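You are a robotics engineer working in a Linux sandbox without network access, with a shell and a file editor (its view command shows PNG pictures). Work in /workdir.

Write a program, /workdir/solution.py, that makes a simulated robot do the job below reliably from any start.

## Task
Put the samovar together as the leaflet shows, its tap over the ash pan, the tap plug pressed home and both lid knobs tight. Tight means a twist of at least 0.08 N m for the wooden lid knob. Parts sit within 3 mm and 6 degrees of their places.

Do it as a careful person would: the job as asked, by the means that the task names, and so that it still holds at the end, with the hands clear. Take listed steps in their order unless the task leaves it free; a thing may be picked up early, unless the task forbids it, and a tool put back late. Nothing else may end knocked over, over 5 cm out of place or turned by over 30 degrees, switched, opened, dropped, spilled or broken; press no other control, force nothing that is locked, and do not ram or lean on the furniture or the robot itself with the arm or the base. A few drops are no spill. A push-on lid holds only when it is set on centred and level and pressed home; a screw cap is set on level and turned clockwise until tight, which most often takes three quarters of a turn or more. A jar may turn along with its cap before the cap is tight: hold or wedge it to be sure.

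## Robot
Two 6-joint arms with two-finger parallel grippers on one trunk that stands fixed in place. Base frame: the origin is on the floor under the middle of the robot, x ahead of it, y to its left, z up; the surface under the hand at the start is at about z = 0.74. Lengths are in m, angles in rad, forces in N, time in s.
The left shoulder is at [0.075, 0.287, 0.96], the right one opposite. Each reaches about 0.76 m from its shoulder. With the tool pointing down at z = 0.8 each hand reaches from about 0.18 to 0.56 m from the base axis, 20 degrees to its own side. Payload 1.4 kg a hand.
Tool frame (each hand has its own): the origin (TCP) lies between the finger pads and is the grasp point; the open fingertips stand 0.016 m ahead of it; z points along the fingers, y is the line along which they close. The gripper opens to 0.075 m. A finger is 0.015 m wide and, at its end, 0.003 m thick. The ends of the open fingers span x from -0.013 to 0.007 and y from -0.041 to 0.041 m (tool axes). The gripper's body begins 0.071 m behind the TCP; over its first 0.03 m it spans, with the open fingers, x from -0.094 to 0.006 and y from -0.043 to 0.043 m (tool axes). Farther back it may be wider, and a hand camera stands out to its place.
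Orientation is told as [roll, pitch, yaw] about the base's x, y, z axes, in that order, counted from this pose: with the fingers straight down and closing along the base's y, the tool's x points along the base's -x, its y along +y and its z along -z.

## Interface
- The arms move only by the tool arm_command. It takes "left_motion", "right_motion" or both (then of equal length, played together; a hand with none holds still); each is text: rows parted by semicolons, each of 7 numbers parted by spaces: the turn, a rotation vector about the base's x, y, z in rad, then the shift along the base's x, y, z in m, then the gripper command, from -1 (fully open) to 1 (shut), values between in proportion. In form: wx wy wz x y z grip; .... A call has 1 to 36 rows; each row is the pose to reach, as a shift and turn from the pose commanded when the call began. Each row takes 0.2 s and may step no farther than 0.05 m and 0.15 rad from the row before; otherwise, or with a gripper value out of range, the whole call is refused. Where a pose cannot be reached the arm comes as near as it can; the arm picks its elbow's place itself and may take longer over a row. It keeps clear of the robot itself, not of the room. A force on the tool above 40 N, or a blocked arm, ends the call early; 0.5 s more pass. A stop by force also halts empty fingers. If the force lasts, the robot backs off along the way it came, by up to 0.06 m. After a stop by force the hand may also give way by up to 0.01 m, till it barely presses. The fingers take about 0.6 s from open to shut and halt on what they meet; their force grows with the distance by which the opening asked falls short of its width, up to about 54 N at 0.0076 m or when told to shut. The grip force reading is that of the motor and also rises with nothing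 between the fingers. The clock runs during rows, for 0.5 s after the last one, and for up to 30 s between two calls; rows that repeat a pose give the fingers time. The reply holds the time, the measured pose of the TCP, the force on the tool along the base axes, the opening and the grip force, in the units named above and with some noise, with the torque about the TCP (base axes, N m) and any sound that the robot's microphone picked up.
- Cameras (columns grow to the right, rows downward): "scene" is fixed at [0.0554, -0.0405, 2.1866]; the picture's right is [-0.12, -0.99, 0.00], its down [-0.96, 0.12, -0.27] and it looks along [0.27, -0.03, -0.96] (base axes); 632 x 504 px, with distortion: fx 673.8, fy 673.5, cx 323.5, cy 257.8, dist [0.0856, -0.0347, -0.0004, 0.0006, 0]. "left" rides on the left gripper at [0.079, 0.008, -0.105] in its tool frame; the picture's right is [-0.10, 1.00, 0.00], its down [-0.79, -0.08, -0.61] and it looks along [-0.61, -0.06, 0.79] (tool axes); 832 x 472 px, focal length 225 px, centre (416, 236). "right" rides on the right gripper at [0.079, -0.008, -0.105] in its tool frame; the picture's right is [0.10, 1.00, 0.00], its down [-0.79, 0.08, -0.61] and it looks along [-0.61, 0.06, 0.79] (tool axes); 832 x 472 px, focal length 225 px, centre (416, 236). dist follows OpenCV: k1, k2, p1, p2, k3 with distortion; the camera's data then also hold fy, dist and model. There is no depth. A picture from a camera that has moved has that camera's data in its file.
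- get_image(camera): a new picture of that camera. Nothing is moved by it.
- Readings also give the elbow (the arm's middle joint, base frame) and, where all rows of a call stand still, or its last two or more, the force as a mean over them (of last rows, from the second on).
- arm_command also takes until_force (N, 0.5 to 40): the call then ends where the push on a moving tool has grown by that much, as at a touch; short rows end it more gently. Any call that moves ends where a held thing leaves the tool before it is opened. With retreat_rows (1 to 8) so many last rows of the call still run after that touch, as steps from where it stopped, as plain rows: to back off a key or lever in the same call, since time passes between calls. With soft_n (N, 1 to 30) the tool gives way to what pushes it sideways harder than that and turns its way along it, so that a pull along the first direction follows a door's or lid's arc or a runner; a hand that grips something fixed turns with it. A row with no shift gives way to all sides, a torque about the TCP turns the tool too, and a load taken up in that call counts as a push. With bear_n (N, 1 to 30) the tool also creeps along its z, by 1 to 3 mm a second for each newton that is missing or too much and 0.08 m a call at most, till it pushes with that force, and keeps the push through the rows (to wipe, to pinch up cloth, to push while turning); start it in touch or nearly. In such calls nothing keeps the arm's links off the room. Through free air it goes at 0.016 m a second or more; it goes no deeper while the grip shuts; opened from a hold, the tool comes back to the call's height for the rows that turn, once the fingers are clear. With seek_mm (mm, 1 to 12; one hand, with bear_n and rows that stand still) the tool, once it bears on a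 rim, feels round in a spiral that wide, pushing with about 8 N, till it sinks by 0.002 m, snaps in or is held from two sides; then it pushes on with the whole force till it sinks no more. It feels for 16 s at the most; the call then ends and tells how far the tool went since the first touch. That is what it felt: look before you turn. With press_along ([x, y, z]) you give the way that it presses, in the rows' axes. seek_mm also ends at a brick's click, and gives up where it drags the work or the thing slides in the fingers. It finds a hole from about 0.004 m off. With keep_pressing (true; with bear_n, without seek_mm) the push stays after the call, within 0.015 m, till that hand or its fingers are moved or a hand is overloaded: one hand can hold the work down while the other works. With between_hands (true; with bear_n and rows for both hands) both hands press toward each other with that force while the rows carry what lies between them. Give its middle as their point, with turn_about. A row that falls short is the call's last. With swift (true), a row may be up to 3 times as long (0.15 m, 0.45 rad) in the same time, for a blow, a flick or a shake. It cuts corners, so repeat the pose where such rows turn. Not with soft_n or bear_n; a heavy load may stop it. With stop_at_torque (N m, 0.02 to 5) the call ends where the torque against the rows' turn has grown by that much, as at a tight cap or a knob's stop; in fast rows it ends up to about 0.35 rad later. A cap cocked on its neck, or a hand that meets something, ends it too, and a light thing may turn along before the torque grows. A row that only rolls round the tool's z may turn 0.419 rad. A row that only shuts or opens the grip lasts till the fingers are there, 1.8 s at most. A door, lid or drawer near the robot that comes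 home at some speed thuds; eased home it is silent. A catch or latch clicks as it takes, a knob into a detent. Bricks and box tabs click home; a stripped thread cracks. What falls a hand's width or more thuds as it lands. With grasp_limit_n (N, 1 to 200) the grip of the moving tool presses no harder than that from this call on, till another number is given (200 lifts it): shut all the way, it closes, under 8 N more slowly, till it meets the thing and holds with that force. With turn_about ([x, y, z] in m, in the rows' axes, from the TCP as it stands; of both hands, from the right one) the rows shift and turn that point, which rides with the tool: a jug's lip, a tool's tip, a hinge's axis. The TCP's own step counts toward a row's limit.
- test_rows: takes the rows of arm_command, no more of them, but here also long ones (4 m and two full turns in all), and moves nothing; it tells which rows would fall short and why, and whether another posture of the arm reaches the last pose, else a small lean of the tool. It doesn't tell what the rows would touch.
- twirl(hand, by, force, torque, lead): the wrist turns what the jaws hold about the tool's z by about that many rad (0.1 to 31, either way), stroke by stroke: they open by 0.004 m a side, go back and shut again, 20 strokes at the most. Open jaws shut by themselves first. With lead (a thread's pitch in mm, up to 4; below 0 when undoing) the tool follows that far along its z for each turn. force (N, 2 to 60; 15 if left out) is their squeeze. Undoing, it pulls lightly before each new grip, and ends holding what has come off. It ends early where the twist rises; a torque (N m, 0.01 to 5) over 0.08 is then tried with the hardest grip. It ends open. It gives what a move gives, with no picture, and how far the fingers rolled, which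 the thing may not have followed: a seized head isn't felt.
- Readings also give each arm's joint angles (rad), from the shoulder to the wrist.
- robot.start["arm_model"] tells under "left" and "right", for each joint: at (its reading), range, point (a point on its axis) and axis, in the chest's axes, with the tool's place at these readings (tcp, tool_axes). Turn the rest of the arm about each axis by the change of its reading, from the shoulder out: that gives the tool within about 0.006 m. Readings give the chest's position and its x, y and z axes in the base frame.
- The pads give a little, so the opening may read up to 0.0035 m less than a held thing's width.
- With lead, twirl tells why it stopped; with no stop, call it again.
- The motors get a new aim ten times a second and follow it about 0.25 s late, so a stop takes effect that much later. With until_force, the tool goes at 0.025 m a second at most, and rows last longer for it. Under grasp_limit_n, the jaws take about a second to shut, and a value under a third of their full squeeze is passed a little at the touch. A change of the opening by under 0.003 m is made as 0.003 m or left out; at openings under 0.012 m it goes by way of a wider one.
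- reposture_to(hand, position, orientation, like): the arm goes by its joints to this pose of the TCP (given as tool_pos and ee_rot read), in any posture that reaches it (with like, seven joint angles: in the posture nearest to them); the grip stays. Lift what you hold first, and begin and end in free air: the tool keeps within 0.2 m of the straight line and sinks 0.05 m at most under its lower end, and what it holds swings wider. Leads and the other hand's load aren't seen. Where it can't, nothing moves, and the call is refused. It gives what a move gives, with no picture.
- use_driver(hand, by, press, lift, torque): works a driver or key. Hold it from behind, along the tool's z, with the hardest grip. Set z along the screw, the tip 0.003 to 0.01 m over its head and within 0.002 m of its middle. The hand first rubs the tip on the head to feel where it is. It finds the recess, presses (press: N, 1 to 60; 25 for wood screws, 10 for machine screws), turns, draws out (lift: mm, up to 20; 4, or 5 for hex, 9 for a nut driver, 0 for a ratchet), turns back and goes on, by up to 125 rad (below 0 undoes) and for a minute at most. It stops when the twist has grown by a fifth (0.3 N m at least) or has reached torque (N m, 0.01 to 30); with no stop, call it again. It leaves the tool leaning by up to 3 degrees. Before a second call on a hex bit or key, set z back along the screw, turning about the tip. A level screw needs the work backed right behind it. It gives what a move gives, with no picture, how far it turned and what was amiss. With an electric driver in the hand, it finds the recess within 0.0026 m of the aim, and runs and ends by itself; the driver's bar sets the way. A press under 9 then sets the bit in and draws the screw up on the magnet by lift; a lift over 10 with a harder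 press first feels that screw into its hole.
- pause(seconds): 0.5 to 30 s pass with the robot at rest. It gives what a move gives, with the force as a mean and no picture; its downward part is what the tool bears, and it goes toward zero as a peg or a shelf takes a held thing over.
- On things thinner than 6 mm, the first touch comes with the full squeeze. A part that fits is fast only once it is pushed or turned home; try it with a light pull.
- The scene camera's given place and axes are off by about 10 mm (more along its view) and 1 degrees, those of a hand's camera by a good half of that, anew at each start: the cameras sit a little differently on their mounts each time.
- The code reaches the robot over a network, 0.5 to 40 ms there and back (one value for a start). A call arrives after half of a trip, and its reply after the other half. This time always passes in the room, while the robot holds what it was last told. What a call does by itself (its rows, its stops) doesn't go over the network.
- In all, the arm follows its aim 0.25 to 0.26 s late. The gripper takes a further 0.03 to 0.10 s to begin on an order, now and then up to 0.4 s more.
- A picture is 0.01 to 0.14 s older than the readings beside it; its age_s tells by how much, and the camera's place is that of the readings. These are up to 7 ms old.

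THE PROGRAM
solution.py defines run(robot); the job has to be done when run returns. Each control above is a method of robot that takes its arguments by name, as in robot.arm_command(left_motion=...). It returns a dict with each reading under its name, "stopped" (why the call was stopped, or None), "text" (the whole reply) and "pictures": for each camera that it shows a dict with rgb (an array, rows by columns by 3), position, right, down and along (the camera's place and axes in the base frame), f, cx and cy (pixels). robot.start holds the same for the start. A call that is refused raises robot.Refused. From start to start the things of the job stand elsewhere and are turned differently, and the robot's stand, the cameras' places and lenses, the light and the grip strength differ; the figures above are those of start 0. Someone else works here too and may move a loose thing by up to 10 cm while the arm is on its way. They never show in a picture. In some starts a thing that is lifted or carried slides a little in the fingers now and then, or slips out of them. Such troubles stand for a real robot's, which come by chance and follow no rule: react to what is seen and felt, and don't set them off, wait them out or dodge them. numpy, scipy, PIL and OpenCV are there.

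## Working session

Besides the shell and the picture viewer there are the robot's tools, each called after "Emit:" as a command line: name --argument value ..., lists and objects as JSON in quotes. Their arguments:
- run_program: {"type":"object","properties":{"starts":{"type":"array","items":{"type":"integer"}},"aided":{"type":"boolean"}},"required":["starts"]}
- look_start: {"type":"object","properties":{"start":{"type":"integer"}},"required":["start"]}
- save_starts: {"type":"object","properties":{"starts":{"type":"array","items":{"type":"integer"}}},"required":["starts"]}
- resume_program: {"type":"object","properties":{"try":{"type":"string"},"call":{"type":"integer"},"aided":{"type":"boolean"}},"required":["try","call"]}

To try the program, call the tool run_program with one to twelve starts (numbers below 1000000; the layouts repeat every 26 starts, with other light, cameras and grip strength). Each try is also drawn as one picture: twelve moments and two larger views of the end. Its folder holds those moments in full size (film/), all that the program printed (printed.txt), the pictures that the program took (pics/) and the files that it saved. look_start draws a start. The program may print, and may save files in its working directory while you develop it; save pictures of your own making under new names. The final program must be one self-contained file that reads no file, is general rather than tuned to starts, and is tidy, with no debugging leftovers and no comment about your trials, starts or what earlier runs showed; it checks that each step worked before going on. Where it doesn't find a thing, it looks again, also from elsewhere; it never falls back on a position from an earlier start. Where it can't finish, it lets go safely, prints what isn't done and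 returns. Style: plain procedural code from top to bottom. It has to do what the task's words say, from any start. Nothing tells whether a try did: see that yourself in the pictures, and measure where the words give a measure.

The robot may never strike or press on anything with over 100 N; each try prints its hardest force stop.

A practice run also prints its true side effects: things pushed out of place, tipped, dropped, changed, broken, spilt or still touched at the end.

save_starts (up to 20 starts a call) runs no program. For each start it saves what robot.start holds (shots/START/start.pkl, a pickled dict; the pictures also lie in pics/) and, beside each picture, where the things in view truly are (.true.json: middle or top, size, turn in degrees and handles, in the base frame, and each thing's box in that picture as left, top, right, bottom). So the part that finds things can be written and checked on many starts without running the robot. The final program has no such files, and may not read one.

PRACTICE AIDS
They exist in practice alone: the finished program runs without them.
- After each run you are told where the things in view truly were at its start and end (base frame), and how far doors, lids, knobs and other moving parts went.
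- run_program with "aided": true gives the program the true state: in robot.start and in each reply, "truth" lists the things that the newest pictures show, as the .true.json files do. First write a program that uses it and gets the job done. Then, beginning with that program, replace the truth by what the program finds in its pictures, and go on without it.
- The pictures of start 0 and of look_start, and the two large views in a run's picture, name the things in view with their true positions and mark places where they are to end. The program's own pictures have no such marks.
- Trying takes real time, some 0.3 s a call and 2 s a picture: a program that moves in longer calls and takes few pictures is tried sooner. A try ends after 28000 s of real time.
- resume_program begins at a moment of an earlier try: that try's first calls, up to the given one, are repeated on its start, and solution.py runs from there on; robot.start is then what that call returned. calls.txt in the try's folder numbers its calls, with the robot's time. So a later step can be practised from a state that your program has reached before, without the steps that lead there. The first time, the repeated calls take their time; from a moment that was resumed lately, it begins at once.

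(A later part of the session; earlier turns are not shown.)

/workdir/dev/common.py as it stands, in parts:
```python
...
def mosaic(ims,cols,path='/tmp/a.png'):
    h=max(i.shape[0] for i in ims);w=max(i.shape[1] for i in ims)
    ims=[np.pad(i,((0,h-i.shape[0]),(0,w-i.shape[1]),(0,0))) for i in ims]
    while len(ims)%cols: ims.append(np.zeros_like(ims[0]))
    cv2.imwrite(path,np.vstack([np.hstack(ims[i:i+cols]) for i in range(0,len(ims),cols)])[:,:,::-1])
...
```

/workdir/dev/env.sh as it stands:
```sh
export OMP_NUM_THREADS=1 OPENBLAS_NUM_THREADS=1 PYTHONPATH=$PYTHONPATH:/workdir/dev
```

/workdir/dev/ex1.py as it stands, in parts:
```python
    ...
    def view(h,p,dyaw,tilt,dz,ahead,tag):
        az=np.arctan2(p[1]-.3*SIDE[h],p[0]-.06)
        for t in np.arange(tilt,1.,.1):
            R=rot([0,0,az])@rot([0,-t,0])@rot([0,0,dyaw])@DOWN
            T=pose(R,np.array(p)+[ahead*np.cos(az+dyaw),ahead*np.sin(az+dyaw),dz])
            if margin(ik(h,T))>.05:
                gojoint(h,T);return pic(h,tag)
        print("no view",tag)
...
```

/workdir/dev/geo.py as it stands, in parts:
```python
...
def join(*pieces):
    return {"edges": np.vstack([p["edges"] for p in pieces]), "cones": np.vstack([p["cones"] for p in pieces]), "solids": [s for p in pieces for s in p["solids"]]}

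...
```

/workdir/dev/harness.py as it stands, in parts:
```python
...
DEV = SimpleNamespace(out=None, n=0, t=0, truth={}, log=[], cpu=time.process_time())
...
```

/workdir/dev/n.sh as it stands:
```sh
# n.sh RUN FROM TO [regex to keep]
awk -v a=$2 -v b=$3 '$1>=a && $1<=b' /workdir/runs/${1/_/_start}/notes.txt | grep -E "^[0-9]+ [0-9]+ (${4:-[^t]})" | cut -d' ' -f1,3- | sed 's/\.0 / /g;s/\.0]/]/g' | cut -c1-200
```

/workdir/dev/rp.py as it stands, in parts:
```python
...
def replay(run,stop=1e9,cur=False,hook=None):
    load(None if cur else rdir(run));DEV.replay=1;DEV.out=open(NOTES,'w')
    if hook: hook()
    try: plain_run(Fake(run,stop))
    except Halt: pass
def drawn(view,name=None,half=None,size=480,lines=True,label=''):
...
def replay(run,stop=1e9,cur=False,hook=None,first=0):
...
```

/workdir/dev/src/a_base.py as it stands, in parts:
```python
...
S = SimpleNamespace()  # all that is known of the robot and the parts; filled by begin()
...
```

```bash
cd /workdir/dev; cat src/f_motion.py; cat rp.py | head -80
```

```text
# ---------------------------------------------------------------- driving the soft joints

STIFFNESS = np.array([80, 80, 80, 10, 10, 10])
FRICTION = np.array([.6, .55, .75, .19, .185, .16])
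FRICTION_SHARE = np.array([.18, .18, .13, .05, .05, .05])
DROOP = 0.045  # the share of the arm's own weight that the motors do not allow for
SCATTER = np.array([.0015, .002, .002, .002, .002, .002])
OPEN = 0.075


def read_pose(reply, hand):
    return pose(Rotation.from_euler("xyz", reply[hand + "_ee_rot"]).as_matrix(), reply[hand + "_tool_pos"]) @ DOWN


def read_arm(reply, hand):
    side = SIDE[hand]
    q = (np.delete(reply[hand + "_joint angles"], 2) - [0, 0, np.pi / 2, 0, np.pi / 2, 0]) * [-side, 1, 1, 1, -side, -side]
    load = load_torque(hand, q) * S.drive[hand].mass * S.drive[hand].carry
    strain = (inverse(hand, S.drive[hand].aim) - q - load / STIFFNESS) / [.005, .02, .012, .015, .015, .015]
    return SimpleNamespace(hand=hand, q=q, opening=reply[hand + "_gripper_width"],
                           strain=np.clip(strain, -1, 1), torque=own_weight(hand, q) + load)


def take_in(reply):
    """Takes over the readings after a move."""
    for hand in SIDE:
        before, S.arm[hand] = S.arm[hand], read_arm(reply, hand)
        let_drift(hand, 0.01 + norm(S.arm[hand].q - before.q) / 0.6 + norm(S.arm[hand].torque - before.torque) / 5)


def held_by(hand):
    return next((name for name, parent in S.parent.items() if parent == hand), None)


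def load_torque(hand, q):
    """The torques that hold up each kilogram of what is in the hand."""
    name = held_by(hand)
    if name is None:
        return np.zeros(6)
    return 9.81 * jacobian(hand, q, apply(forward(hand, q) @ S.offset[name], SHAPES[name].middle)[0])[2]


def friction_lag(hand, torque):
    return (FRICTION + FRICTION_SHARE * np.abs(torque)) / STIFFNESS + S.drive[hand].friction


def rows_to(hand, poses):
    drive = S.drive[hand]
    rows = np.c_[rvec(poses @ inv(drive.aim)), (poses - drive.aim)[:, :3, 3], np.full(len(poses), 1 - 2 * drive.opening / OPEN)]
    return "; ".join(" ".join(f"{value:.6f}" for value in row) for row in rows)


def reset_aim(hand, T, spread):
    """Takes T for the pose that a hand is commanded to, which the robot does not tell."""
    drive = S.drive[hand]
    drive.aim, drive.lag_doubt[:6], drive.lag_doubt[:, :6] = T, 0, 0
    drive.lag_doubt[:6, :6] = np.diag(spread * np.array([1, 1, 1, 3, 3, 3])) ** 2


def send(hand, aims):
    """Plays joint aims as rows."""
    drive = S.drive[hand]
    poses, last = [], inverse(hand, drive.aim)
    for aim in np.clip(aims, LOWEST + 0.008, HIGHEST - 0.008):
        step = inv(forward(hand, last)) @ forward(hand, aim)
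        count = int(max(norm(step[:3, 3]) / 0.046, norm(rvec(step)) / 0.14)) + 1
        poses.extend(forward(hand, np.linspace(last, aim, count + 1)[1:]))
        last = aim
    for first in range(0, len(poses), 36):
        batch = np.array(poses[first:first + 36])
        try:
            reply = S.robot.arm_command(**{hand + "_motion": rows_to(hand, batch)})
        except S.robot.Refused as refusal:
            raise Trouble(f"a move of the {hand} arm was refused: {refusal}")
        drive.aim, short = batch[-1], re.search(r"out of reach.*?rows? (\d+)", reply["text"])
        if reply["stopped"]:
            for each in SIDE:
                reset_aim(each, read_pose(reply, each), 0.02 if each == hand or held_by(each) else 0.001)
        elif short:
            reset_aim(hand, batch[int(short[1]) - 1], 0.015)
        take_in(reply)
        if reply["stopped"] or short:
            raise Trouble(f"the {hand} arm {reply['stopped'] or 'fell short'}".split(";")[0])
    return reply


def follow(hand, path, carry=None, push=(0, 0, 0), free=True):
    """Takes the joints through a path of readings, one a row, each led by its friction, play and load.

    carry: the share of a held part's weight to bear. push: a force to apply. Both may go row by row.
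    A move through free air teaches the commanded pose, each joint's friction and the mass in the hand.
    """
    drive, last = S.drive[hand], S.arm[hand].q
    way, run = 0.5 * S.arm[hand].strain, np.zeros(6)
    distance = norm(path[-1] - last)
    aims = []
    for q, share, force in zip(path, np.broadcast_to(drive.carry if carry is None else carry, len(path)),
                               np.broadcast_to(push, (len(path), 3))):
        moving = np.abs(q - last) > 1e-6
        run = np.where(moving & (run * (q - last) < 0), 0, run) + q - last
        way, last, drive.carry = np.where(moving, np.sign(run), way), q, share
        per_kilo, weight = share * load_torque(hand, q), own_weight(hand, q)
        load = drive.mass * per_kilo + force @ jacobian(hand, q, forward(hand, q)[:3, 3])[:3]
        friction = friction_lag(hand, weight + load)
        goal = q + (PLAY - S.x[SLOT[hand, "play"]]) * (way - S.arm[hand].strain) * (run != 0)
        aims.append(goal + way * friction + (load + DROOP * weight) / STIFFNESS)
    reply = send(hand, aims + aims[-1:] * (2 if distance > 0.15 else 0))
    note("follow", hand, len(path), ((goal - S.arm[hand].q) * 1000).round(), way.round(1), drive.mass, int(free))  # DEV
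    slid = (np.abs(run) > 0.7 * friction) & (aims[-1] > LOWEST + 0.008) & (aims[-1] < HIGHEST - 0.008)
    if free and slid.any():
        J = jacobian(hand, inverse(hand, drive.aim), drive.aim[:3, 3])
        H = np.c_[-np.linalg.pinv(np.r_[J[:3], drive.aim[:3, :3].T @ J[3:]]), np.diag(way), per_kilo / STIFFNESS]
        learn_lag(drive, H[slid], (goal - S.arm[hand].q)[slid], (SCATTER + 0.05 * friction)[slid])
    return reply


def learn_lag(drive, H, miss, scatter):
    """Updates what follow() teaches. A miss far beyond the expected counts little, since it comes from a touch."""
    spread = H @ drive.lag_doubt @ H.T + np.diag(scatter) ** 2
    spread += np.diag(np.maximum((miss / 2) ** 2 - np.diag(spread), 0))
    gain = drive.lag_doubt @ H.T @ inv(spread)
    change = gain @ miss
    drive.lag_doubt += np.diag([0.0001] * 3 + [0.0002] * 9 + [0]) ** 2 - gain @ H @ drive.lag_doubt
    drive.aim = shift(*change[:3]) @ drive.aim @ pose(rot(change[3:6]))
    drive.friction += change[6:12]
    drive.mass += change[12]


def glide(corners, pace):
    """Rows along a line through these postures, at about pace rad a row, eased in and out."""
    corners = np.array(corners)
    lengths = np.r_[0, np.cumsum(np.abs(np.diff(corners, axis=0) * [1.3, 1.3, 1.3, 1, 1, .9]).max(1) + 1e-9)]
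    count = int(lengths[-1] / pace) + 3
    speeds = np.minimum(np.minimum(np.arange(count) + 1, np.arange(count, 0, -1) - 0.5), 2.5)
    along = np.cumsum(speeds) / speeds.sum() * lengths[-1]
    return np.array([np.interp(along, lengths, joint) for joint in corners.T]).T


def set_grip(hand, opening):
    S.drive[hand].opening = min(opening, OPEN)
    send(hand, [inverse(hand, S.drive[hand].aim)] * 2)


def steer(hand, now, wanted, slack, easy=np.zeros(6), free=True):
    """Brings a pose that rides with the tool nearer to the wanted one. False if it is near enough.

    slack: the error to put up with along and about each axis; easy: a joint move that may be off too.
    Only the joints that are worth it move. They stick, so each takes a run-up for a short step.
    """
    arm = S.arm[hand]
    J = jacobian(hand, arm.q + joint_error(arm), now[:3, 3])
    scale = inv(np.linalg.cholesky(np.diag(np.square(slack)) + np.outer(J @ easy, J @ easy)))
    error, J = scale @ np.r_[(wanted - now)[:3, 3], rvec(wanted @ inv(now))], scale @ J
    note("steer", hand, (wanted - now)[:3, 3] * 1000, np.degrees(rvec(wanted @ inv(now))), norm(error))  # DEV
    if norm(error) < 1:
        return False
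    options = []
    for used in np.array(list(product((0, 1), repeat=6)))[1:]:
        step = np.linalg.solve((J * used).T @ (J * used) + 30 * np.eye(6), (J * used).T @ error)
        step = used * (np.clip(arm.q + step, LOWEST + 0.025, HIGHEST - 0.025) - arm.q)
        options.append((norm(error - J @ step) ** 2 + 0.5 * norm(J * used * SCATTER) ** 2 + 0.02 * used.sum(), step))
    step = min(options, key=lambda option: option[0])[1]
    run_up = 0.65 * friction_lag(hand, arm.torque) + 0.002
    way = np.where(np.arange(6) == 1, 1, np.sign(step))
    start = np.where((step != 0) & (np.abs(step) < run_up), step - way * run_up, 0)
    start = np.sign(start) * np.maximum(np.abs(start), 0.8 * run_up)
    follow(hand, [*[arm.q + start] * (2 if start.any() else 0), *glide([arm.q + start, arm.q + step], 0.02), arm.q + step], free=free)
    return True


# ---------------------------------------------------------------- keeping clear

# Balls (mm) that cover the hand and its camera in the tool's axes, and the arm's links.
HAND_BALLS = np.array([*[(x, y, -79, 16) for x in (-80, -55, -30, -6) for y in (-29, 0, 29)],
                       *[(-44, 0, z, 33) for z in (-105, -135, -165, -195)],
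                       (87, 0, -115, 27), (10, 0, -118, 12), (40, 0, -118, 12)]) / 1000
LINK_BALLS = {2: np.array([(80, 0, 1224, 58), *[(x, 0, 1284, 47) for x in (130, 180, 230, 280, 325)]]) / 1000,
              3: np.array([(399, 0, 1350, 48), (350, 0, 1320, 42)]) / 1000}


def arm_balls(hand, q, opening, levels=(15.5, 9, 1, -7, -15, -25, -35, -45, -53, -62, -70)):
    """Middles and radii of balls that cover an arm in these postures."""
    chain = twist(S.x[SLOT[hand, "base"]]) @ links(hand, q + joint_error(S.arm[hand]))
    fingers = np.vstack([finger_section(side, opening, z) for side in (-1, 1) for z in levels])
    groups = [(chain[5] @ FLANGE, np.r_[np.pad(fingers, ((0, 0), (0, 1))), HAND_BALLS])]
    groups += [(chain[k], balls) for k, balls in LINK_BALLS.items()]
    return np.concatenate([apply(T, b[:, :3]) for T, b in groups], -2), np.concatenate([b[:, 3] for _, b in groups])


def room_around(points, radii, names):
    """The least gap between each set of balls and these parts."""
    gaps = np.full(points.shape[:-1], 0.05)
    for name in names:
        near = norm(points - apply(where(name), SHAPES[name].middle), axis=-1) - radii < SHAPES[name].radius + 0.05
        gaps[near] = np.minimum(gaps[near], gap_to(name, points[near]) - np.broadcast_to(radii, near.shape)[near])
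    return gaps.min(-1)


def shelf_gap(points, radii):
    """The same for the arms' bases and the shelf that they stand on."""
    x, y, z = np.moveaxis(points, -1, 0)
    bases = norm([x - 0.07, np.abs(y) - 0.3, np.maximum(z - 0.98, 0)], axis=0) - 0.055
    return (np.minimum(np.maximum(x - 0.15, z - 0.9), bases) - radii).min(-1)


def arm_gap(hand, points, radii, posture):
    """The spare room between each set of balls and the other arm in this posture."""
    others, other_radii = arm_balls(OTHER[hand], posture, OPEN, (10, -25, -60))
    squares = (points ** 2).sum(-1)[..., None] + (others ** 2).sum(1) - 2 * points @ others.T
    return (np.sqrt(np.abs(squares)) - radii[:, None] - other_radii).min((-1, -2)) - 0.03


def clearance(hand, q, opening, close=(), other=None, without=None):
    """The least gap round an arm and its load in each posture. The things in close may come 5 mm nearer."""
    points, radii = arm_balls(hand, q, opening)
    for name in S.parent:
        if rides_on(name, hand):
            load = apply(tool_at(S.arm[hand], q) @ inv(where(hand)) @ where(name), SHAPES[name].points)
            points, radii = np.concatenate([points, load], -2), np.r_[radii, np.zeros(load.shape[-2])]
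    standing_parts = [name for name in S.parent if not rides_on(name, hand) and name != without]
    return np.min([
        (points[..., 2] - radii).min(-1) - TABLE + 0.005 * ("table" in close),
        shelf_gap(points, radii),
        arm_gap(hand, points, radii, S.arm[OTHER[hand]].q if other is None else other),
        room_around(points, radii, [name for name in standing_parts if name not in close]),
        room_around(points, radii, [name for name in standing_parts if name in close]) + 0.005], 0)


def meets_body(hand, poses):
    """Asks the robot whether it would refuse one of these tool poses as too near its own body."""
    poses = shift(x=-0.008, z=-0.008) @ forward(hand, joints_for(hand, np.array(poses)))
    return any("robot's body" in S.robot.test_rows(**{hand + "_motion": rows_to(hand, T[None])})["text"]
               for T in poses if T[0, 3] < 0.3)


def route(hand, goal):
    """Postures that lead to the goal clear of everything, with the hand's slant kept."""
    start, opening = S.arm[hand].q, max(S.arm[hand].opening, S.drive[hand].opening)
    end_gaps = clearance(hand, np.array([start, goal]), opening)
    dice = np.random.default_rng(0)
    share = np.sort(np.clip(dice.uniform(-0.7, 0.6, (1500, 2)) * [1, -1] + [0, 1], 0, 1))
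    detours = np.array([[0, -1, 0, 1, 0, 0], [0, 0, -1, 1, 0, 0], [1, 0, 0, 0, 0, 0], [0, 0, 0, -0.2 if held_by(hand) else -1, 0, 0]])
    sizes = dice.uniform([0, -0.7, -0.4, 0], [1, 0.6, 0.4, 0.6], (1500, 2, 4)) * dice.uniform(0.15, 1, (1500, 1, 1))
    vias = np.clip(start + share[..., None] * (goal - start) + sizes @ detours, LOWEST + 0.04, HIGHEST - 0.04)
    routes = [np.array([start, goal])] + [np.array([start, *via, goal]) for via in vias]
    routes.sort(key=lambda corners: norm(np.diff(corners[:, :4], axis=0), axis=1).sum())
    for wanted in 0.028, 0.012:
        for corners in routes:
            q = glide(corners, 0.05)
            need = np.minimum(wanted, (end_gaps - 0.003 + 0.08 * norm((q[:, None] - [start, goal])[..., :3], axis=2)).min(1))
            if all((clearance(hand, q[k], opening) >= need[k]).all() for k in (slice(1, None, 5), slice(None))):
                return corners
    raise Trouble(f"the {hand} arm has no free way")


def travel(hand, goal):
    if np.abs(goal - S.arm[hand].q).max() > 0.03:
        follow(hand, glide(route(hand, goal), 0.085 if held_by(hand) else 0.12))


def tool_pose(hand, bearing, reach, z, heading, slant):
    """A tool pose seen from the arm's own base; angles count outward."""
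    side = SIDE[hand]
    return (shift(.06, .3 * side) @ spin(side * bearing) @ shift(reach, 0, z)
            @ spin(side * heading) @ spin(-slant, (0, 1, 0)) @ DOWN)


def parked(hand):
    return inverse(hand, tool_pose(hand, 0.95, 0.25, 0.99, 0, 0.15))


def park(hand):
    travel(hand, parked(hand))


"""replay: exec(open('rp.py').read()); replay(run, stop=call number, cur=True for the current sources)"""
import glob,pickle,io,sys,os
NOTES=os.environ.get('NOTES','/tmp/notes.txt')
class Halt(BaseException): pass
def load(run=None):
    exec(open(open(run+'/source.txt').read()).read() if run else ''.join(open(f).read() for f in sorted(glob.glob('/workdir/dev/src/[a-z]_*.py')))+open('/workdir/dev/harness.py').read(),globals())
def rdir(run): return sorted(glob.glob('/workdir/runs/'+run.replace('_','_start')))[-1]
def entries(run):
    for name in sorted(glob.glob(rdir(run)+'/log.pkl*')):
        f=open(name,'rb')
        while f.peek(1): yield pickle.load(f)
class Fake:
    class Refused(Exception): pass
    def __init__(s,run,stop): s.it=entries(run);s.start=next(s.it);s.stop=stop;keep_truth(s.start)
    def __getattr__(s,k):
        def call(**kw):
            if DEV.n>=s.stop: raise Halt
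            DEV.n+=1;k0,kw0,r=next(s.it,(None,)*3)
            if k0!=k or kw0.get('camera')!=kw.get('camera') or set(kw0)!=set(kw): print('diverged at',DEV.n,k0,k);raise Halt
            if isinstance(r,str): raise s.Refused(r)
            for p in r['pictures'].values(): p['rgb']=cv2.imdecode(p['rgb'],1);DEV.rgb=p['rgb'];DEV.cam=kw.get('camera')
            DEV.t=r.get('time',DEV.t);DEV.last=r
            if k=='get_image': keep_truth(r)
            return r
        return call
def replay(run,stop=1e9,cur=False,hook=None):
    load(None if cur else rdir(run));DEV.replay=1;DEV.out=open(NOTES,'w')
    if hook: hook()
    try: plain_run(Fake(run,stop))
    except Halt: pass
def drawn(view,name=None,half=None,size=480,lines=True,label=''):
    rgb=(255*(np.clip(view.fine,0,255)/255)**.7).astype('u1');W=inv(camera_frame(view.arm)[0])
    if name:
        p=apply(W@where(name),SHAPES[name].middle)[0];c=project(p);half=half or FOCAL*SHAPES[name].radius/norm(p)*1.7+15;s=size/2/half;dim=(size,size)
    else: c=CENTRE;s=1;dim=(832,472)
    o=(np.array(dim)-1)/2;im=cv2.warpAffine(rgb,np.c_[np.eye(2)*s,o-s*c],dim,flags=cv2.INTER_CUBIC)
    for n in S.parent if lines else ():
        T=W@where(n)
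        for u in (edge_pixels(outline(view,SHAPES[n],T,neighbours(view,n,T))[0],T)[0]-c)*s+o: cv2.circle(im,tuple(np.round(u).astype(int).tolist()),int(s>2.5),(255,0,0) if n==name or not name else (0,255,255),-1)
    im=im[::-1,::-1].copy();cv2.putText(im,str(label),(4,18),0,.6,(255,255,0),2);return im
from common import mosaic,plot
def state(run,n,cur=True):
    load(None if cur else rdir(run));DEV.replay=1;DEV.out=open(NOTES,'w');vars(S).update(pickle.load(open(rdir(run)+'/state_%d.pkl'%n,'rb')),view={})
def gallery(run,name,calls,size=420,cols=3,cur=False,**kw):
    ims=[]
    def hook():
        global track
        t0=track
        def track(view,names=None):
            s=t0(view,names)
            if DEV.n in calls and len(ims)<len(calls): ims.append(drawn(view,name if isinstance(name,str) else name[calls.index(DEV.n)],size=size,label=DEV.n,**kw))
            return s
    replay(run,max(calls),cur,hook,first=min(calls)-1);mosaic(ims,cols)
def replay(run,stop=1e9,cur=False,hook=None,first=0):
    global begin,survey,compare,choose_site
    load(None if cur else rdir(run));DEV.replay=1;DEV.out=open(NOTES,'w')
    ns=sorted(int(f.split('_')[-1][:-4]) for f in glob.glob(rdir(run)+'/state_*.pkl'))
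    resumed='def survey(): pass' in open(open(rdir(run)+'/source.txt').read()).read()
    fake=Fake(run,stop);DEV.n=ns[0] if resumed else 0
    ok=[n for n in ns if n<=max(first,DEV.n) and (lambda s:s['focus']==list(STEPS)[min(len(s['done']),11)])(pickle.load(open(rdir(run)+'/state_%d.pkl'%n,'rb')))]
    if ok:
        while DEV.n<ok[-1]:
            e=next(fake.it);DEV.n+=1
            if e[0]=='get_image': keep_truth(e[2])
        def begin(robot): vars(S).update(pickle.load(open(rdir(run)+'/state_%d.pkl'%ok[-1],'rb')),robot=robot,view={})
        survey=compare=lambda:None;choose_site=lambda:[]
    if hook: hook()
    try: plain_run(fake)
    except Halt: pass
    except Trouble as e: print(e)
def gallery(run,name,calls,size=400,cols=4,cur=False,**kw):
    ims=[]
    def hook():
        global look
        l0=look
        def look(*hands,**k):
            s=l0(*hands,**k)
            if DEV.n in calls:
                for h in hands: ims.append(drawn(S.view[h],name if isinstance(name,str) else name[calls.index(DEV.n)],size=size,label='%d %s'%(DEV.n,h),**kw))
            return s
```

```bash
cd /workdir/dev; . env.sh; cat > ks.py <<'X'
import glob,re,sys
import numpy as np
seqs=[]
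for d in sorted(glob.glob('/workdir/runs/0*')):
    if not re.search(sys.argv[1],d.split('/')[-1][:3]): continue
    try: L=open(d+'/notes.txt').read().split('\n')
    except: continue
    cur=None
    for l in L:
        w=l.split()
        if len(w)<3: continue
        if w[2]=='range': cur=[];seqs.append((d.split('/')[-1],cur))
        if w[2]=='regrip': cur.append(None)
        if w[2]=='stroke': cur.append([float(x) for x in w[3:7]])
for n,s in seqs:
    t=[x for x in s if x is None or x[0]>1329]
    while t and t[0] is None: t=t[1:]
    if not t: print(n,'--',s[-1:]); continue
    print(n[:3],n[9:],int(t[-1][0]) if t[-1] else None,' '.join('|' if x is None else '%d/%d/%d'%(x[1],x[2],x[3]*100) for x in t[-9:]))
X
python ks.py '032|035'; grep -n FREE_TURN src/*.py | head -3; ./n.sh 035_46 530 600 'TROUBLE|REPLY|grip|hold|entered|range|stroke|regrip|pull|slide|versus lid' | cut -c1-130 
```

```text
032 27 1456 0/5/11 0/3/12 0/6/11 0/2/10 0/7/16 0/12/17 1/19/22 3/19/23 7/40/38
032 27 1457 3/5/13 3/3/10 3/8/8 3/10/10 3/3/8 3/17/14 3/14/17 3/18/21 6/30/36
032 28 1494 | -1/16/6 0/13/12 0/22/19 1/21/20 | 3/22/20 3/29/33 6/43/41
032 28 1475 1/3/14 1/0/10 2/1/6 2/8/14 1/11/20 4/9/19 5/28/41 5/29/39 9/30/47
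032 29 1457 0/8/13 0/5/18 0/10/12 0/1/13 0/5/11 0/7/17 1/18/16 3/28/28 6/45/38
032 29 1466 2/3/9 2/2/14 2/2/9 2/4/13 3/6/17 3/10/22 3/17/25 6/29/40 11/30/52
032 30 1483 0/2/12 | 0/1/17 0/14/17 0/16/21 | 1/16/24 2/22/25 4/39/33
032 30 1457 0/6/12 0/1/12 0/5/13 0/1/9 0/8/8 0/13/18 0/15/27 1/16/25 3/30/41
032 31 1472 1/8/10 0/9/9 0/2/11 1/12/16 | 2/17/21 2/14/22 1/24/32 1/37/45
032 31 1466 0/1/9 0/2/10 0/6/10 0/6/15 1/13/15 1/13/25 1/19/24 5/29/43 11/26/44
032 34 1457 2/9/10 2/11/11 2/2/9 2/9/13 2/11/18 2/9/25 3/8/19 | 7/39/45
032 34 1457 1/5/12 2/-1/12 2/3/10 3/4/11 3/3/8 3/9/13 3/11/20 3/14/24 5/30/42
032 35 1457 2/11/6 2/12/12 2/10/9 1/3/8 | 2/2/10 2/15/13 2/17/19 4/31/23
032 35 1475 3/2/9 4/1/7 4/-5/10 4/1/4 4/4/15 4/9/28 4/14/24 6/25/28 11/17/28
032 37 1494 -2/5/12 -1/5/15 -2/5/11 -2/16/15 -1/19/20 | 0/18/24 2/22/27 6/49/47
032 37 1457 0/11/9 0/4/12 0/3/10 0/1/11 0/5/12 1/10/20 1/14/25 3/8/27 10/22/41
032 38 1457 1/0/17 1/11/15 | 1/0/12 2/11/15 1/18/16 2/15/22 2/22/28 8/46/44
032 38 1457 2/0/12 3/0/12 3/2/13 3/2/13 3/2/12 3/9/15 4/12/23 4/15/26 4/35/42
032 39 1464 | 0/0/13 0/3/8 0/7/8 0/9/23 | 2/11/21 2/21/26 3/33/39
032 39 1457 0/3/14 0/3/11 0/1/8 0/0/8 0/10/17 2/13/19 2/15/22 4/17/32 10/28/54
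032 48 1456 1/9/8 2/9/11 2/19/7 2/13/13 1/15/9 1/24/18 2/24/24 2/29/26 7/52/40
032 48 1454 1/1/9 1/2/12 2/0/13 2/2/14 2/2/6 3/4/17 3/13/17 3/14/24 4/32/46
035 26 1457 4/12/18 3/10/15 3/11/14 2/13/11 2/10/15 2/14/17 3/24/19 3/28/27 7/50/46
035 26 1457 0/3/14 0/9/11 -1/8/14 -2/4/11 0/14/21 0/16/23 0/14/28 4/26/37 9/34/44
035 32 1463 2/8/12 2/6/11 1/10/8 2/9/8 1/10/15 1/6/19 2/21/23 3/21/27 7/37/39
035 32 1457 1/10/11 2/4/12 2/8/9 1/10/12 2/6/10 2/12/14 3/15/21 2/17/26 6/37/43
035 33 1457 | 1/5/10 1/1/9 1/10/16 1/13/10 1/17/18 1/19/24 3/19/28 8/42/42
035 33 1466 1/1/10 2/6/11 2/4/11 2/5/12 2/8/18 2/15/19 3/15/28 4/19/34 7/33/46
035 40 1473 1/11/12 1/11/13 1/12/15 1/8/14 2/10/18 3/15/24 | 3/21/22 7/40/38
035 40 1466 0/4/12 0/5/9 1/7/10 1/7/16 1/13/19 2/10/25 | 3/19/33 3/30/52
035 42 1457 3/0/11 2/3/10 2/13/13 3/7/10 2/4/14 3/14/21 4/14/23 4/16/24 6/34/40
035 42 1490 | 1/8/12 1/1/12 1/8/9 2/18/15 3/23/20 | 3/22/25 5/35/33
035 43 1473 | 0/8/10 1/6/8 0/17/16 0/18/16 2/21/21 | 3/22/22 6/41/42
035 43 1474 0/7/11 0/8/12 0/7/14 0/11/16 1/12/16 3/11/23 5/18/32 7/29/49 10/29/47
035 44 1491 2/9/11 | 2/9/15 1/22/18 1/18/20 3/23/28 | 8/29/37 10/36/43
035 44 1466 1/-3/9 1/4/7 2/3/7 2/-2/12 2/5/13 3/7/23 3/12/26 6/27/50 12/25/50
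035 45 1482 3/5/17 3/9/15 3/8/26 4/23/42 8/20/38 | 11/23/38 11/27/35 12/49/46
035 45 1457 4/2/12 4/2/9 4/2/13 5/4/8 5/0/11 5/10/13 5/13/20 5/16/24 5/32/43
035 46 1475 3/6/14 3/2/9 3/11/18 2/11/23 3/18/23 | 3/27/39 3/18/30 4/37/41
035 46 1521 3/7/22 4/20/36 5/7/26 7/25/39 8/7/31 7/17/33 9/17/38 8/14/25 5/8/18
035 46 1613 17/15/41 16/10/37 15/18/44 17/17/36 16/16/31 16/29/42 17/26/43 15/7/22 12/12/15
035 46 1714 21/11/42 23/9/31 22/14/44 23/22/45 23/21/40 21/6/30 18/9/27 17/17/37 15/8/20
035 47 1457 3/9/6 4/16/12 | 3/8/10 4/8/8 4/12/12 4/20/20 3/23/19 4/32/27
035 47 1457 3/0/5 4/0/9 4/3/6 4/8/9 4/0/8 4/14/15 4/16/17 4/22/21 6/44/44
035 51 1455 4/12/15 5/0/12 4/8/13 | 5/4/8 5/18/22 4/20/22 4/25/23 3/32/33
035 51 1494 3/1/11 3/0/12 4/9/22 3/16/23 5/10/26 6/27/39 7/26/41 7/25/32 9/38/46
src/h_plan.py:43:FREE_TURN = 23.2  # so far a knob turns well before it meets the lid
src/i_handle.py:324:    while S.turned[name] < 2 * FREE_TURN and last - first > 0.25:
src/i_handle.py:337:        near_end = S.turned[name] > FREE_TURN - 0.1
530 REPLY arm_command stopped in row 5 (left hand): the held thing left the tool; the commanded pose is now the measured one ["lef
530 TROUBLE the left arm stopped in row 5 (left hand): the held thing left the tool
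538 versus lid true [-0.3 -1 129] yaw 153 tilt 0 mine [-0.5 0 128.4] [0.1 0.3 -25.8]
546 grip knob 2 22.40 23.80 50.50
546 range [-91.3 29.1 149.4]
547 stroke 1540.11 17.42 15.54 0.41
548 stroke 1549.28 16.06 10.45 0.37
549 stroke 1558.45 15.80 18.42 0.44
550 stroke 1567.61 17.06 17.18 0.36
551 stroke 1576.78 16.46 16.08 0.31
552 stroke 1585.95 16.12 29.52 0.42
553 stroke 1595.11 17.50 26.90 0.43
554 stroke 1604.28 15.18 7.63 0.22
555 stroke 1613.45 12.34 12.14 0.15
556 REPLY arm_command stopped in row 4 (left hand): the held thing left the tool; the commanded pose is now the measured one ["lef
556 TROUBLE the left arm stopped in row 4 (left hand): the held thing left the tool
564 versus lid true [-0.9 1 129] yaw 120 tilt 0 mine [-0.3 -0.5 128.3] [0.2 0.3 -59]
572 grip knob 2 22.40 23.80 49.80
572 range [-94.1 3.3 140.8]
573 stroke 1631.78 23.24 3.26 0.05
574 stroke 1640.95 21.74 11.82 0.42
575 stroke 1650.12 23.01 9.13 0.31
576 stroke 1659.29 22.22 14.74 0.44
577 stroke 1668.45 23.31 22.45 0.45
578 stroke 1677.62 23.07 21.61 0.40
579 stroke 1686.79 21.11 6.58 0.30
580 stroke 1695.96 18.27 9.74 0.27
581 stroke 1705.12 17.15 17.50 0.37
582 stroke 1714.29 15.17 8.24 0.20
583 REPLY arm_command stopped in row 6 (left hand): the held thing left the tool; the commanded pose is now the measured one ["lef
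583 TROUBLE the left arm stopped in row 6 (left hand): the held thing left the tool
591 versus lid true [0.6 10.8 122] yaw 122 tilt 11 mine [-0.7 0.2 128.6] [0.4 0.2 -13.2]
595 versus lid true [0.6 10.8 122] yaw 122 tilt 11 mine [-0.7 0.2 128.6] [0.4 0.2 -12.2]
595 TROUBLE the knob 2 is not seen in its place
```

```bash
cd /workdir/dev; . env.sh; ./n.sh 035_41 213 275 'TROUBLE|REPLY|grip|hold|entered|slide|versus plug|press' | cut -c1-150; echo; grep -n "CHECKPOINT" ../runs/035_start44/notes.txt | head -8; cat st.py
```

```text
221 grip plug 5.10 5.50 55.00
224 slide plug 0.61 0.66 0.12 [1.2 -0.2 2] [-0.1 -3.3 0]
224 hold plug 5.10 [-0.2 0.1 0.6] [0.2 -0.3 0] tilt 0.50 z 38.65 mass 0.02
226 slide plug 0.56 0.60 0.12 [1.4 -0.1 2.2] [-0.1 -3.6 0]
226 hold plug 5.10 [-0.2 0.1 0.6] [0.2 -0.3 0] tilt 0.33 z 133.11 mass 0.02
229 slide plug 1.06 1.26 0.12 [1.6 -0.1 2.2] [-0.1 -3.6 0]
229 slide plug 1.26 1.25 0.04 [-0.2 -0 0.1] [-0 0.2 0]
229 hold plug 5.10 [1.4 -0.1 2.8] [0.1 -3.7 0] tilt 3.61 z 135.20 mass 0.02
232 slide plug 1.11 1.27 0.04 [1.1 -0.1 2.1] [-0 -2.5 0]
232 slide plug 1.27 1.25 0.04 [-0.4 -0 -0.2] [-0 0.8 -0]
232 hold plug 5.10 [2.2 -0.1 4.8] [0.1 -5.9 0] tilt 2.15 z 120.08 mass 0.02
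235 slide plug 0.61 0.57 0.04 [2 -0.1 1.3] [-0.1 -5.3 0]
235 hold plug 5.10 [2.2 -0.1 4.6] [0.1 -5.9 0] tilt 1.13 z 118.40 mass 0.02
235 versus plug true [-2.2 -94 69] yaw -180 tilt 7 mine [-2.9 -93.3 74.4] [0.7 0.8 -0]
236 entered [1.5 -2.1 12.2]
240 versus plug true [1.8 -93 55] yaw -180 tilt 6 mine [1.4 -94.9 58.3] [-0.6 -0.2 0]
243 slide plug 1.18 1.21 0.06 [-0.3 -0 0.1] [0 0.6 0]
243 hold plug 5.10 [2.1 -0.1 4.6] [0.2 -5.7 0] tilt 0.34 z 119.12 mass 0.02
246 slide plug 0.59 0.58 0.06 [0.2 -0 -0.4] [-0.1 -7.5 0]
246 hold plug 5.10 [2.1 -0.1 4.6] [0.2 -5.7 0] tilt 1.28 z 116.40 mass 0.02
246 versus plug true [0.8 -92 66] yaw -180 tilt 7 mine [-2.2 -92.8 72.4] [0.2 1.2 -0.2]
247 entered [-0.4 -5.7 18.2]
251 versus plug true [0.1 -89 71] yaw -178 tilt 7 mine [-2.6 -99.7 66.6] [-1.3 1 0.2]
254 slide plug 0.62 0.78 0.06 [4.9 -0 -2.8] [0.1 -8.5 0]
254 slide plug 0.78 0.92 0.04 [1.5 -0 0.5] [0 -4 0]
254 slide plug 0.92 1.00 0.04 [0.8 -0 0.3] [0 -3 0]
254 hold plug 5.10 [9.1 -0.1 3.3] [0.3 -21.3 0] tilt 15.52 z 116.86 mass 0.02
257 slide plug 0.35 0.73 0.04 [-5.8 0.1 4.2] [-0 0.9 -0]
257 slide plug 0.73 0.73 0.04 [-1.1 0 -1] [-0.1 0.5 -0]
257 hold plug 5.10 [2.1 -0.1 5] [0.2 -20.4 0] tilt 1.50 z 126.76 mass 0.02
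260 slide plug 0.67 0.66 0.04 [-0.8 0 -1.3] [-0.1 0.1 -0]
260 hold plug 5.10 [2.1 -0.1 4.9] [0.2 -20.4 0] tilt 1.32 z 116.66 mass 0.02
263 slide plug 0.68 0.68 0.04 [-0.5 0 -1.2] [-0 0 -0]
263 hold plug 5.10 [2.1 -0.1 4.9] [0.2 -20.4 0] tilt 1.13 z 116.36 mass 0.02
266 slide plug 0.67 0.68 0.04 [-0.8 0 -1.8] [-0.1 0.1 -0]
266 hold plug 5.10 [2.1 -0.1 4.9] [0.2 -20.4 0] tilt 1.49 z 118.38 mass 0.02
266 versus plug true [4.3 -92.9 66] yaw -179 tilt 22 mine [-2.5 -93.8 74.1] [0.4 1.4 0.3]
267 entered [0.3 -0.6 17.8]
271 versus plug true [6.3 -91.8 63] yaw -180 tilt 21 mine [1.4 -100.8 60.3] [-1.7 -0.2 -0.3]
274 slide plug 0.67 0.68 0.06 [-0.3 0.1 -1.4] [-0 -0 -0]
274 hold plug 5.10 [2.1 -0.1 4.9] [0.2 -20.4 0] tilt 0.27 z 120.28 mass 0.02

131:26 48 CHECKPOINT pan
234:64 148 CHECKPOINT firebox
304:87 186 CHECKPOINT pan
477:130 245 CHECKPOINT grate
593:164 298 CHECKPOINT boiler
696:205 360 CHECKPOINT plug
989:272 461 CHECKPOINT lid
1106:304 505 CHECKPOINT knob 1
import glob,re,sys,numpy as np
pat=sys.argv[1];names=sys.argv[2:]
for d in sorted(glob.glob('/workdir/runs/*')):
    run=d.split('/')[-1].replace('_start','_')
    if not re.match(pat,run): continue
    L=open(d+'/notes.txt').read().split('\n')
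    for name in names:
        hold=None;van=None;out=[];n=0
        for i,l in enumerate(L):
            if ' hold '+name in l: hold=re.findall(r'\[(.*?)\]',l)
            if ' vantage ' in l: van=l.split()[4:6]
            if ' entered ' in l and any(' versus '+name in x for x in L[i-3:i]):
                v=[x for x in L[i-3:i] if ' versus '+name in x][0];b=[np.array(x.split(),float) for x in re.findall(r'\[(.*?)\]',v)];n+=1
                if n==1: out=[l.split()[0],van,'hold',hold,'tilt',re.search(r'tilt (\d+)',v)[1],'mine-true',(b[1]-b[0]).round(1)]
        if out: print(run,name,n,*out)
```

```bash
cd /workdir/dev; cat src/h_plan.py | sed -n 1,110p; cat ed.py
```

```text
# ---------------------------------------------------------------- choosing grasps and places

def grasps(width, low, top, slants, headings=range(0, 360, 15), y=0, around=0):
    """Ways to hold a part (mm, degrees): across this width, with the fingertips past the height top down to low."""
    ways = []
    for heading, slant in np.radians(list(product(headings, slants))):
        point = np.array([0, y, low + 6 * (np.cos(slant) + np.copysign(np.sin(slant), np.cos(slant)))]) / 1000
        T = spin(np.radians(around)) @ shift(*point) @ spin(heading) @ spin(-slant, (0, 1, 0)) @ DOWN @ inv(PADS)
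        ways.append(SimpleNamespace(T=T, point=point, width=width / 1000, low=low / 1000, top=top / 1000,
                                    slant=slant, heading=heading, flat=len(headings) == 2))
    return ways


def part(parent, seat, depth, mass, ways, mouth=(0, 0, 0)):
    """A step: what a part goes on, where (mm), how deep it goes in, its mass, its grasps and its point that enters first."""
    return SimpleNamespace(parent=parent, seat=shift(*np.array(seat) / 1000), depth=depth / 1000, mass=mass,
                           ways=ways, mouth=shift(*np.array(mouth) / 1000))


SLANTS = (-38, -20, 0, 12, 24, 34, 43, 48)
STEPS = {
    "firebox": part("table", (0, 0, 0), 0, 1.1, grasps(68.4, 45.5, 56, (0, 12, 24, 34, 43, 50, 56))),
    "pan": part("firebox", (0, -22.8, 14.3), 98, 0.08,
                grasps(17, 6, 24, (25, 34, 43), (90, 270), -55) + grasps(61.4, 4, 24, (0, 15, 30, 42), (90, 270), 2), (0, 60, 10)),
    "grate": part("firebox", (0, 0, 44), 12, 0.06, grasps(11.6, 8, 21, SLANTS)),
    "boiler": part("firebox", (0, 0, 44), 12, 0.68,
                   grasps(44, 146, 172, (0, 12, 24, 34, 44, 54, 62, 70)) + grasps(44, 156, 172, (0, 15, 30))),
    "plug": part("boiler", (0, -93.8, 48), 19.4, 0.02, grasps(5.5, 34, 50, (0, 10, 20, 30, 40, 48), (0, 180))),
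    "lid": part("boiler", (0, 0, 129), 35, 0.15, grasps(55, 11.5, 22, (0, 12, 24, 34, 42, 48)), (0, 0, 8)),
    "knob 1": part("lid", (-56, 0, 10), 6.2, 0.01, grasps(23.8, 9, 22, SLANTS)),
    "knob 2": part("lid", (56, 0, 10), 6.2, 0.01, grasps(23.8, 9, 22, SLANTS)),
    "crown": part("boiler", (0, 0, 151), 21, 0.05, grasps(60, 22, 38, SLANTS)),
    "teapot": part("crown", (0, 0, 28), 10, 0.15, grasps(53.6, 67, 77, (10, 20, 28, 35, 42, 50))),
    "strainer": part("teapot", (0, 0, 47), 30, 0.02, grasps(55.2, 27, 33, (-38, -20, 10, 20, 28, 35, 42, 48))),
    "cap": part("teapot", (0, 0, 73), 7, 0.03, grasps(13.3, 17, 29, (-38, -20, 10, 20, 28, 35, 42, 48)))}
RIM_GRASPS = [way for around in (0, -12, 12, -24, 24) for way in grasps(3.5, 118, 135, (0, 12, 24, 34), (0, 180), 66.2, around)]
KNOBS = ("knob 1", "knob 2")
# Where a fallen part can be held: the width, how far along it the fingertips go, and the least and most slant.
ENDS = {"grate": [(56, 9, 95, 265)], "plug": [(26, 30, -85, 85), (5.5, 32, -85, 85)], "cap": [(53.2, 14.5, 95, 265)],
        "crown": [(60, 23, -85, 85), (50.8, 17, 105, 265)], "strainer": [(55.2, 25.5, -85, 85), (43, 17, 105, 265)],
        "teapot": [(53.6, 67, -50, 90), (48, 7.5, 130, 270)], **dict.fromkeys(KNOBS, [(23.8, 9, -85, 85), (23.8, 20, 95, 265)])}
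TURNABLE = ("boiler", "lid", "teapot")
FREE_TURN = 23.2  # so far a knob turns well before it meets the lid
RISE = 0.035


def seat_of(name):
    if name == "firebox":
        return S.site
    parent = STEPS[name].parent
    return (where(parent) if parent in S.done else seat_of(parent)) @ STEPS[name].seat


def is_on(name):
    return name in STEPS and S.parent.get(name) == STEPS[name].parent != "table"


def way_out(name, distance):
    """The shift, in a part's own axes, that draws it out of its seat."""
    return shift(y=-distance) if name == "pan" else shift(z=distance)


def awkwardness(q):
    cost = (0.8 * q[..., 4] ** 2 + 0.08 * q[..., 5] ** 2 + 2 * np.exp(-leeway(q) / 0.1)
            + 6 * np.minimum(q[..., 2] + 0.5, 0) ** 2)
    return np.where((leeway(q) > 0.06) & (q[..., 2] > -1.08), cost, np.inf)


def reach_costs(hand, name, T, away=shift(z=RISE)):
    """The cost of each grasp of a part that is at T and goes on by away. A heavy part must not bend the arm too far."""
    ways = STEPS[name].ways
    tools = np.array([T, T @ away])[..., None, :, :] @ np.array([way.T for way in ways])
    slants, lows = np.array([(way.slant, way.low - ways[0].low) for way in ways]).T
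    reach = norm(tools[0, ..., :2, 3] - [0.06, 0.3 * SIDE[hand]], axis=-1)
    bend = STEPS[name].mass * (0.33 * reach ** 2 + 0.08 * np.sin(slants) ** 2)
    return awkwardness(joints_for(hand, tools)).max(0) + np.maximum(0.7 * slants, -3 * slants) + 30 * lows + 50 * np.maximum(bend - 0.125, 0)


def over_knob(hand, places, turns, lift=0.0):
    """Postures with the hand upright over a knob, turned clockwise by so much. Lifted far out, it leans to spare the wrist."""
    outward = places[..., :2] - [0.06, 0.3 * SIDE[hand]]
    lean = np.clip(200 * (norm(outward, axis=-1) - 0.38), 0, 6) * lift
    level = pose(rot(lean[..., None] * (unit(outward) @ [[0, -1, 0], [1, 0, 0]])), places)
    return joints_for(hand, shift(z=0.018 + lift) @ level @ spin(-turns) @ DOWN @ inv(PADS))


def fitting_cost(hand, name, T):
    """The cost of a seat at T: the arm should swing the pan straight in, and the wrist a knob through its middle."""
    if name == "pan":
        outward = (T @ shift(y=-0.04))[:2, 3] - [0.06, 0.3 * SIDE[hand]]
        return 3 / max(abs(unit(outward) @ T[:2, 0]), 0.05) - 3
    if name in KNOBS:
        q = over_knob(hand, T[:3, 3], np.arange(0, 2 * np.pi, 0.1), 0.021)
        return 3 * np.abs(q[leeway(q) > 0.07, 5]).min(initial=9)
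    return 0


def grasp_costs(hand, name, T, seated=False):
    """The same, with a dear price on grasps that come close to other things."""
    step = STEPS[name]
    away = way_out(name, step.depth + 0.015) if seated else shift(z=RISE)
    costs = reach_costs(hand, name, T, away)
    if seated:
        costs[[way.slant < 0 for way in step.ways]] = np.inf
    if seated and name in ("plug", *KNOBS):
        costs += [5 * way.slant if way.slant < (0.4 if name == "plug" else 0.1) else np.inf for way in step.ways]
    if seated and name == "pan":
        costs[[way.heading > np.pi for way in step.ways]] = np.inf
    before = S.parent[name], S.offset[name]
    S.parent[name], S.offset[name] = "table", T
import glob
def sub(a,b,n=1):
    hits=[f for f in sorted(glob.glob('/workdir/dev/src/*.py'))+['/workdir/dev/harness.py'] if a in open(f).read()]
    tot=sum(open(f).read().count(a) for f in hits);assert tot==n or (n==0 and tot),(tot,a)
    for f in hits: s=open(f).read();open(f,'w').write(s.replace(a,b))
def redef(name,text):
    import re
    for f in sorted(glob.glob('/workdir/dev/src/*.py')):
        s=open(f).read();m=re.search(r'^def %s\(.*?(?=^\S|\Z)'%name,s,re.S|re.M)
        if m: open(f,'w').write(s[:m.start()]+(text.strip('\n')+'\n\n\n' if text.strip() else '')+s[m.end():]);return
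    raise KeyError(name)
```

```bash
cd /workdir/dev; . env.sh; cat > /tmp/g.py <<'X'
exec(open('rp.py').read())
ims=[]
def hook():
    global look
    l0=look
    def look(*hands,**k):
        s=l0(*hands,**k)
        if DEV.n in (224,226,229):
            for h in hands:
                for ln in (False,True): ims.append(drawn(S.view[h],'plug',size=400,label='%d %s'%(DEV.n,h),lines=ln))
        return s
replay('035_41',229,False,hook,first=214);mosaic(ims,4)
X
python /tmp/g.py; grep -n '"plug"' src/b_shapes.py; sed -n '/^def look(/,/^def /p' src/*.py
```

```text
132:    "plug": shape(
def look(*hands):
    """Takes a picture with each hand. Tells of each standing part in sight if one of them shows it in its place."""
    seen = {}
    for hand in hands:
        S.view[hand] = picture(hand)
        for name, there in track(S.view[hand], [name for name in S.parent if S.parent[name] not in SIDE]).items():
            seen[name] = there or seen.get(name, False)
    return seen


def rise(hand):
```

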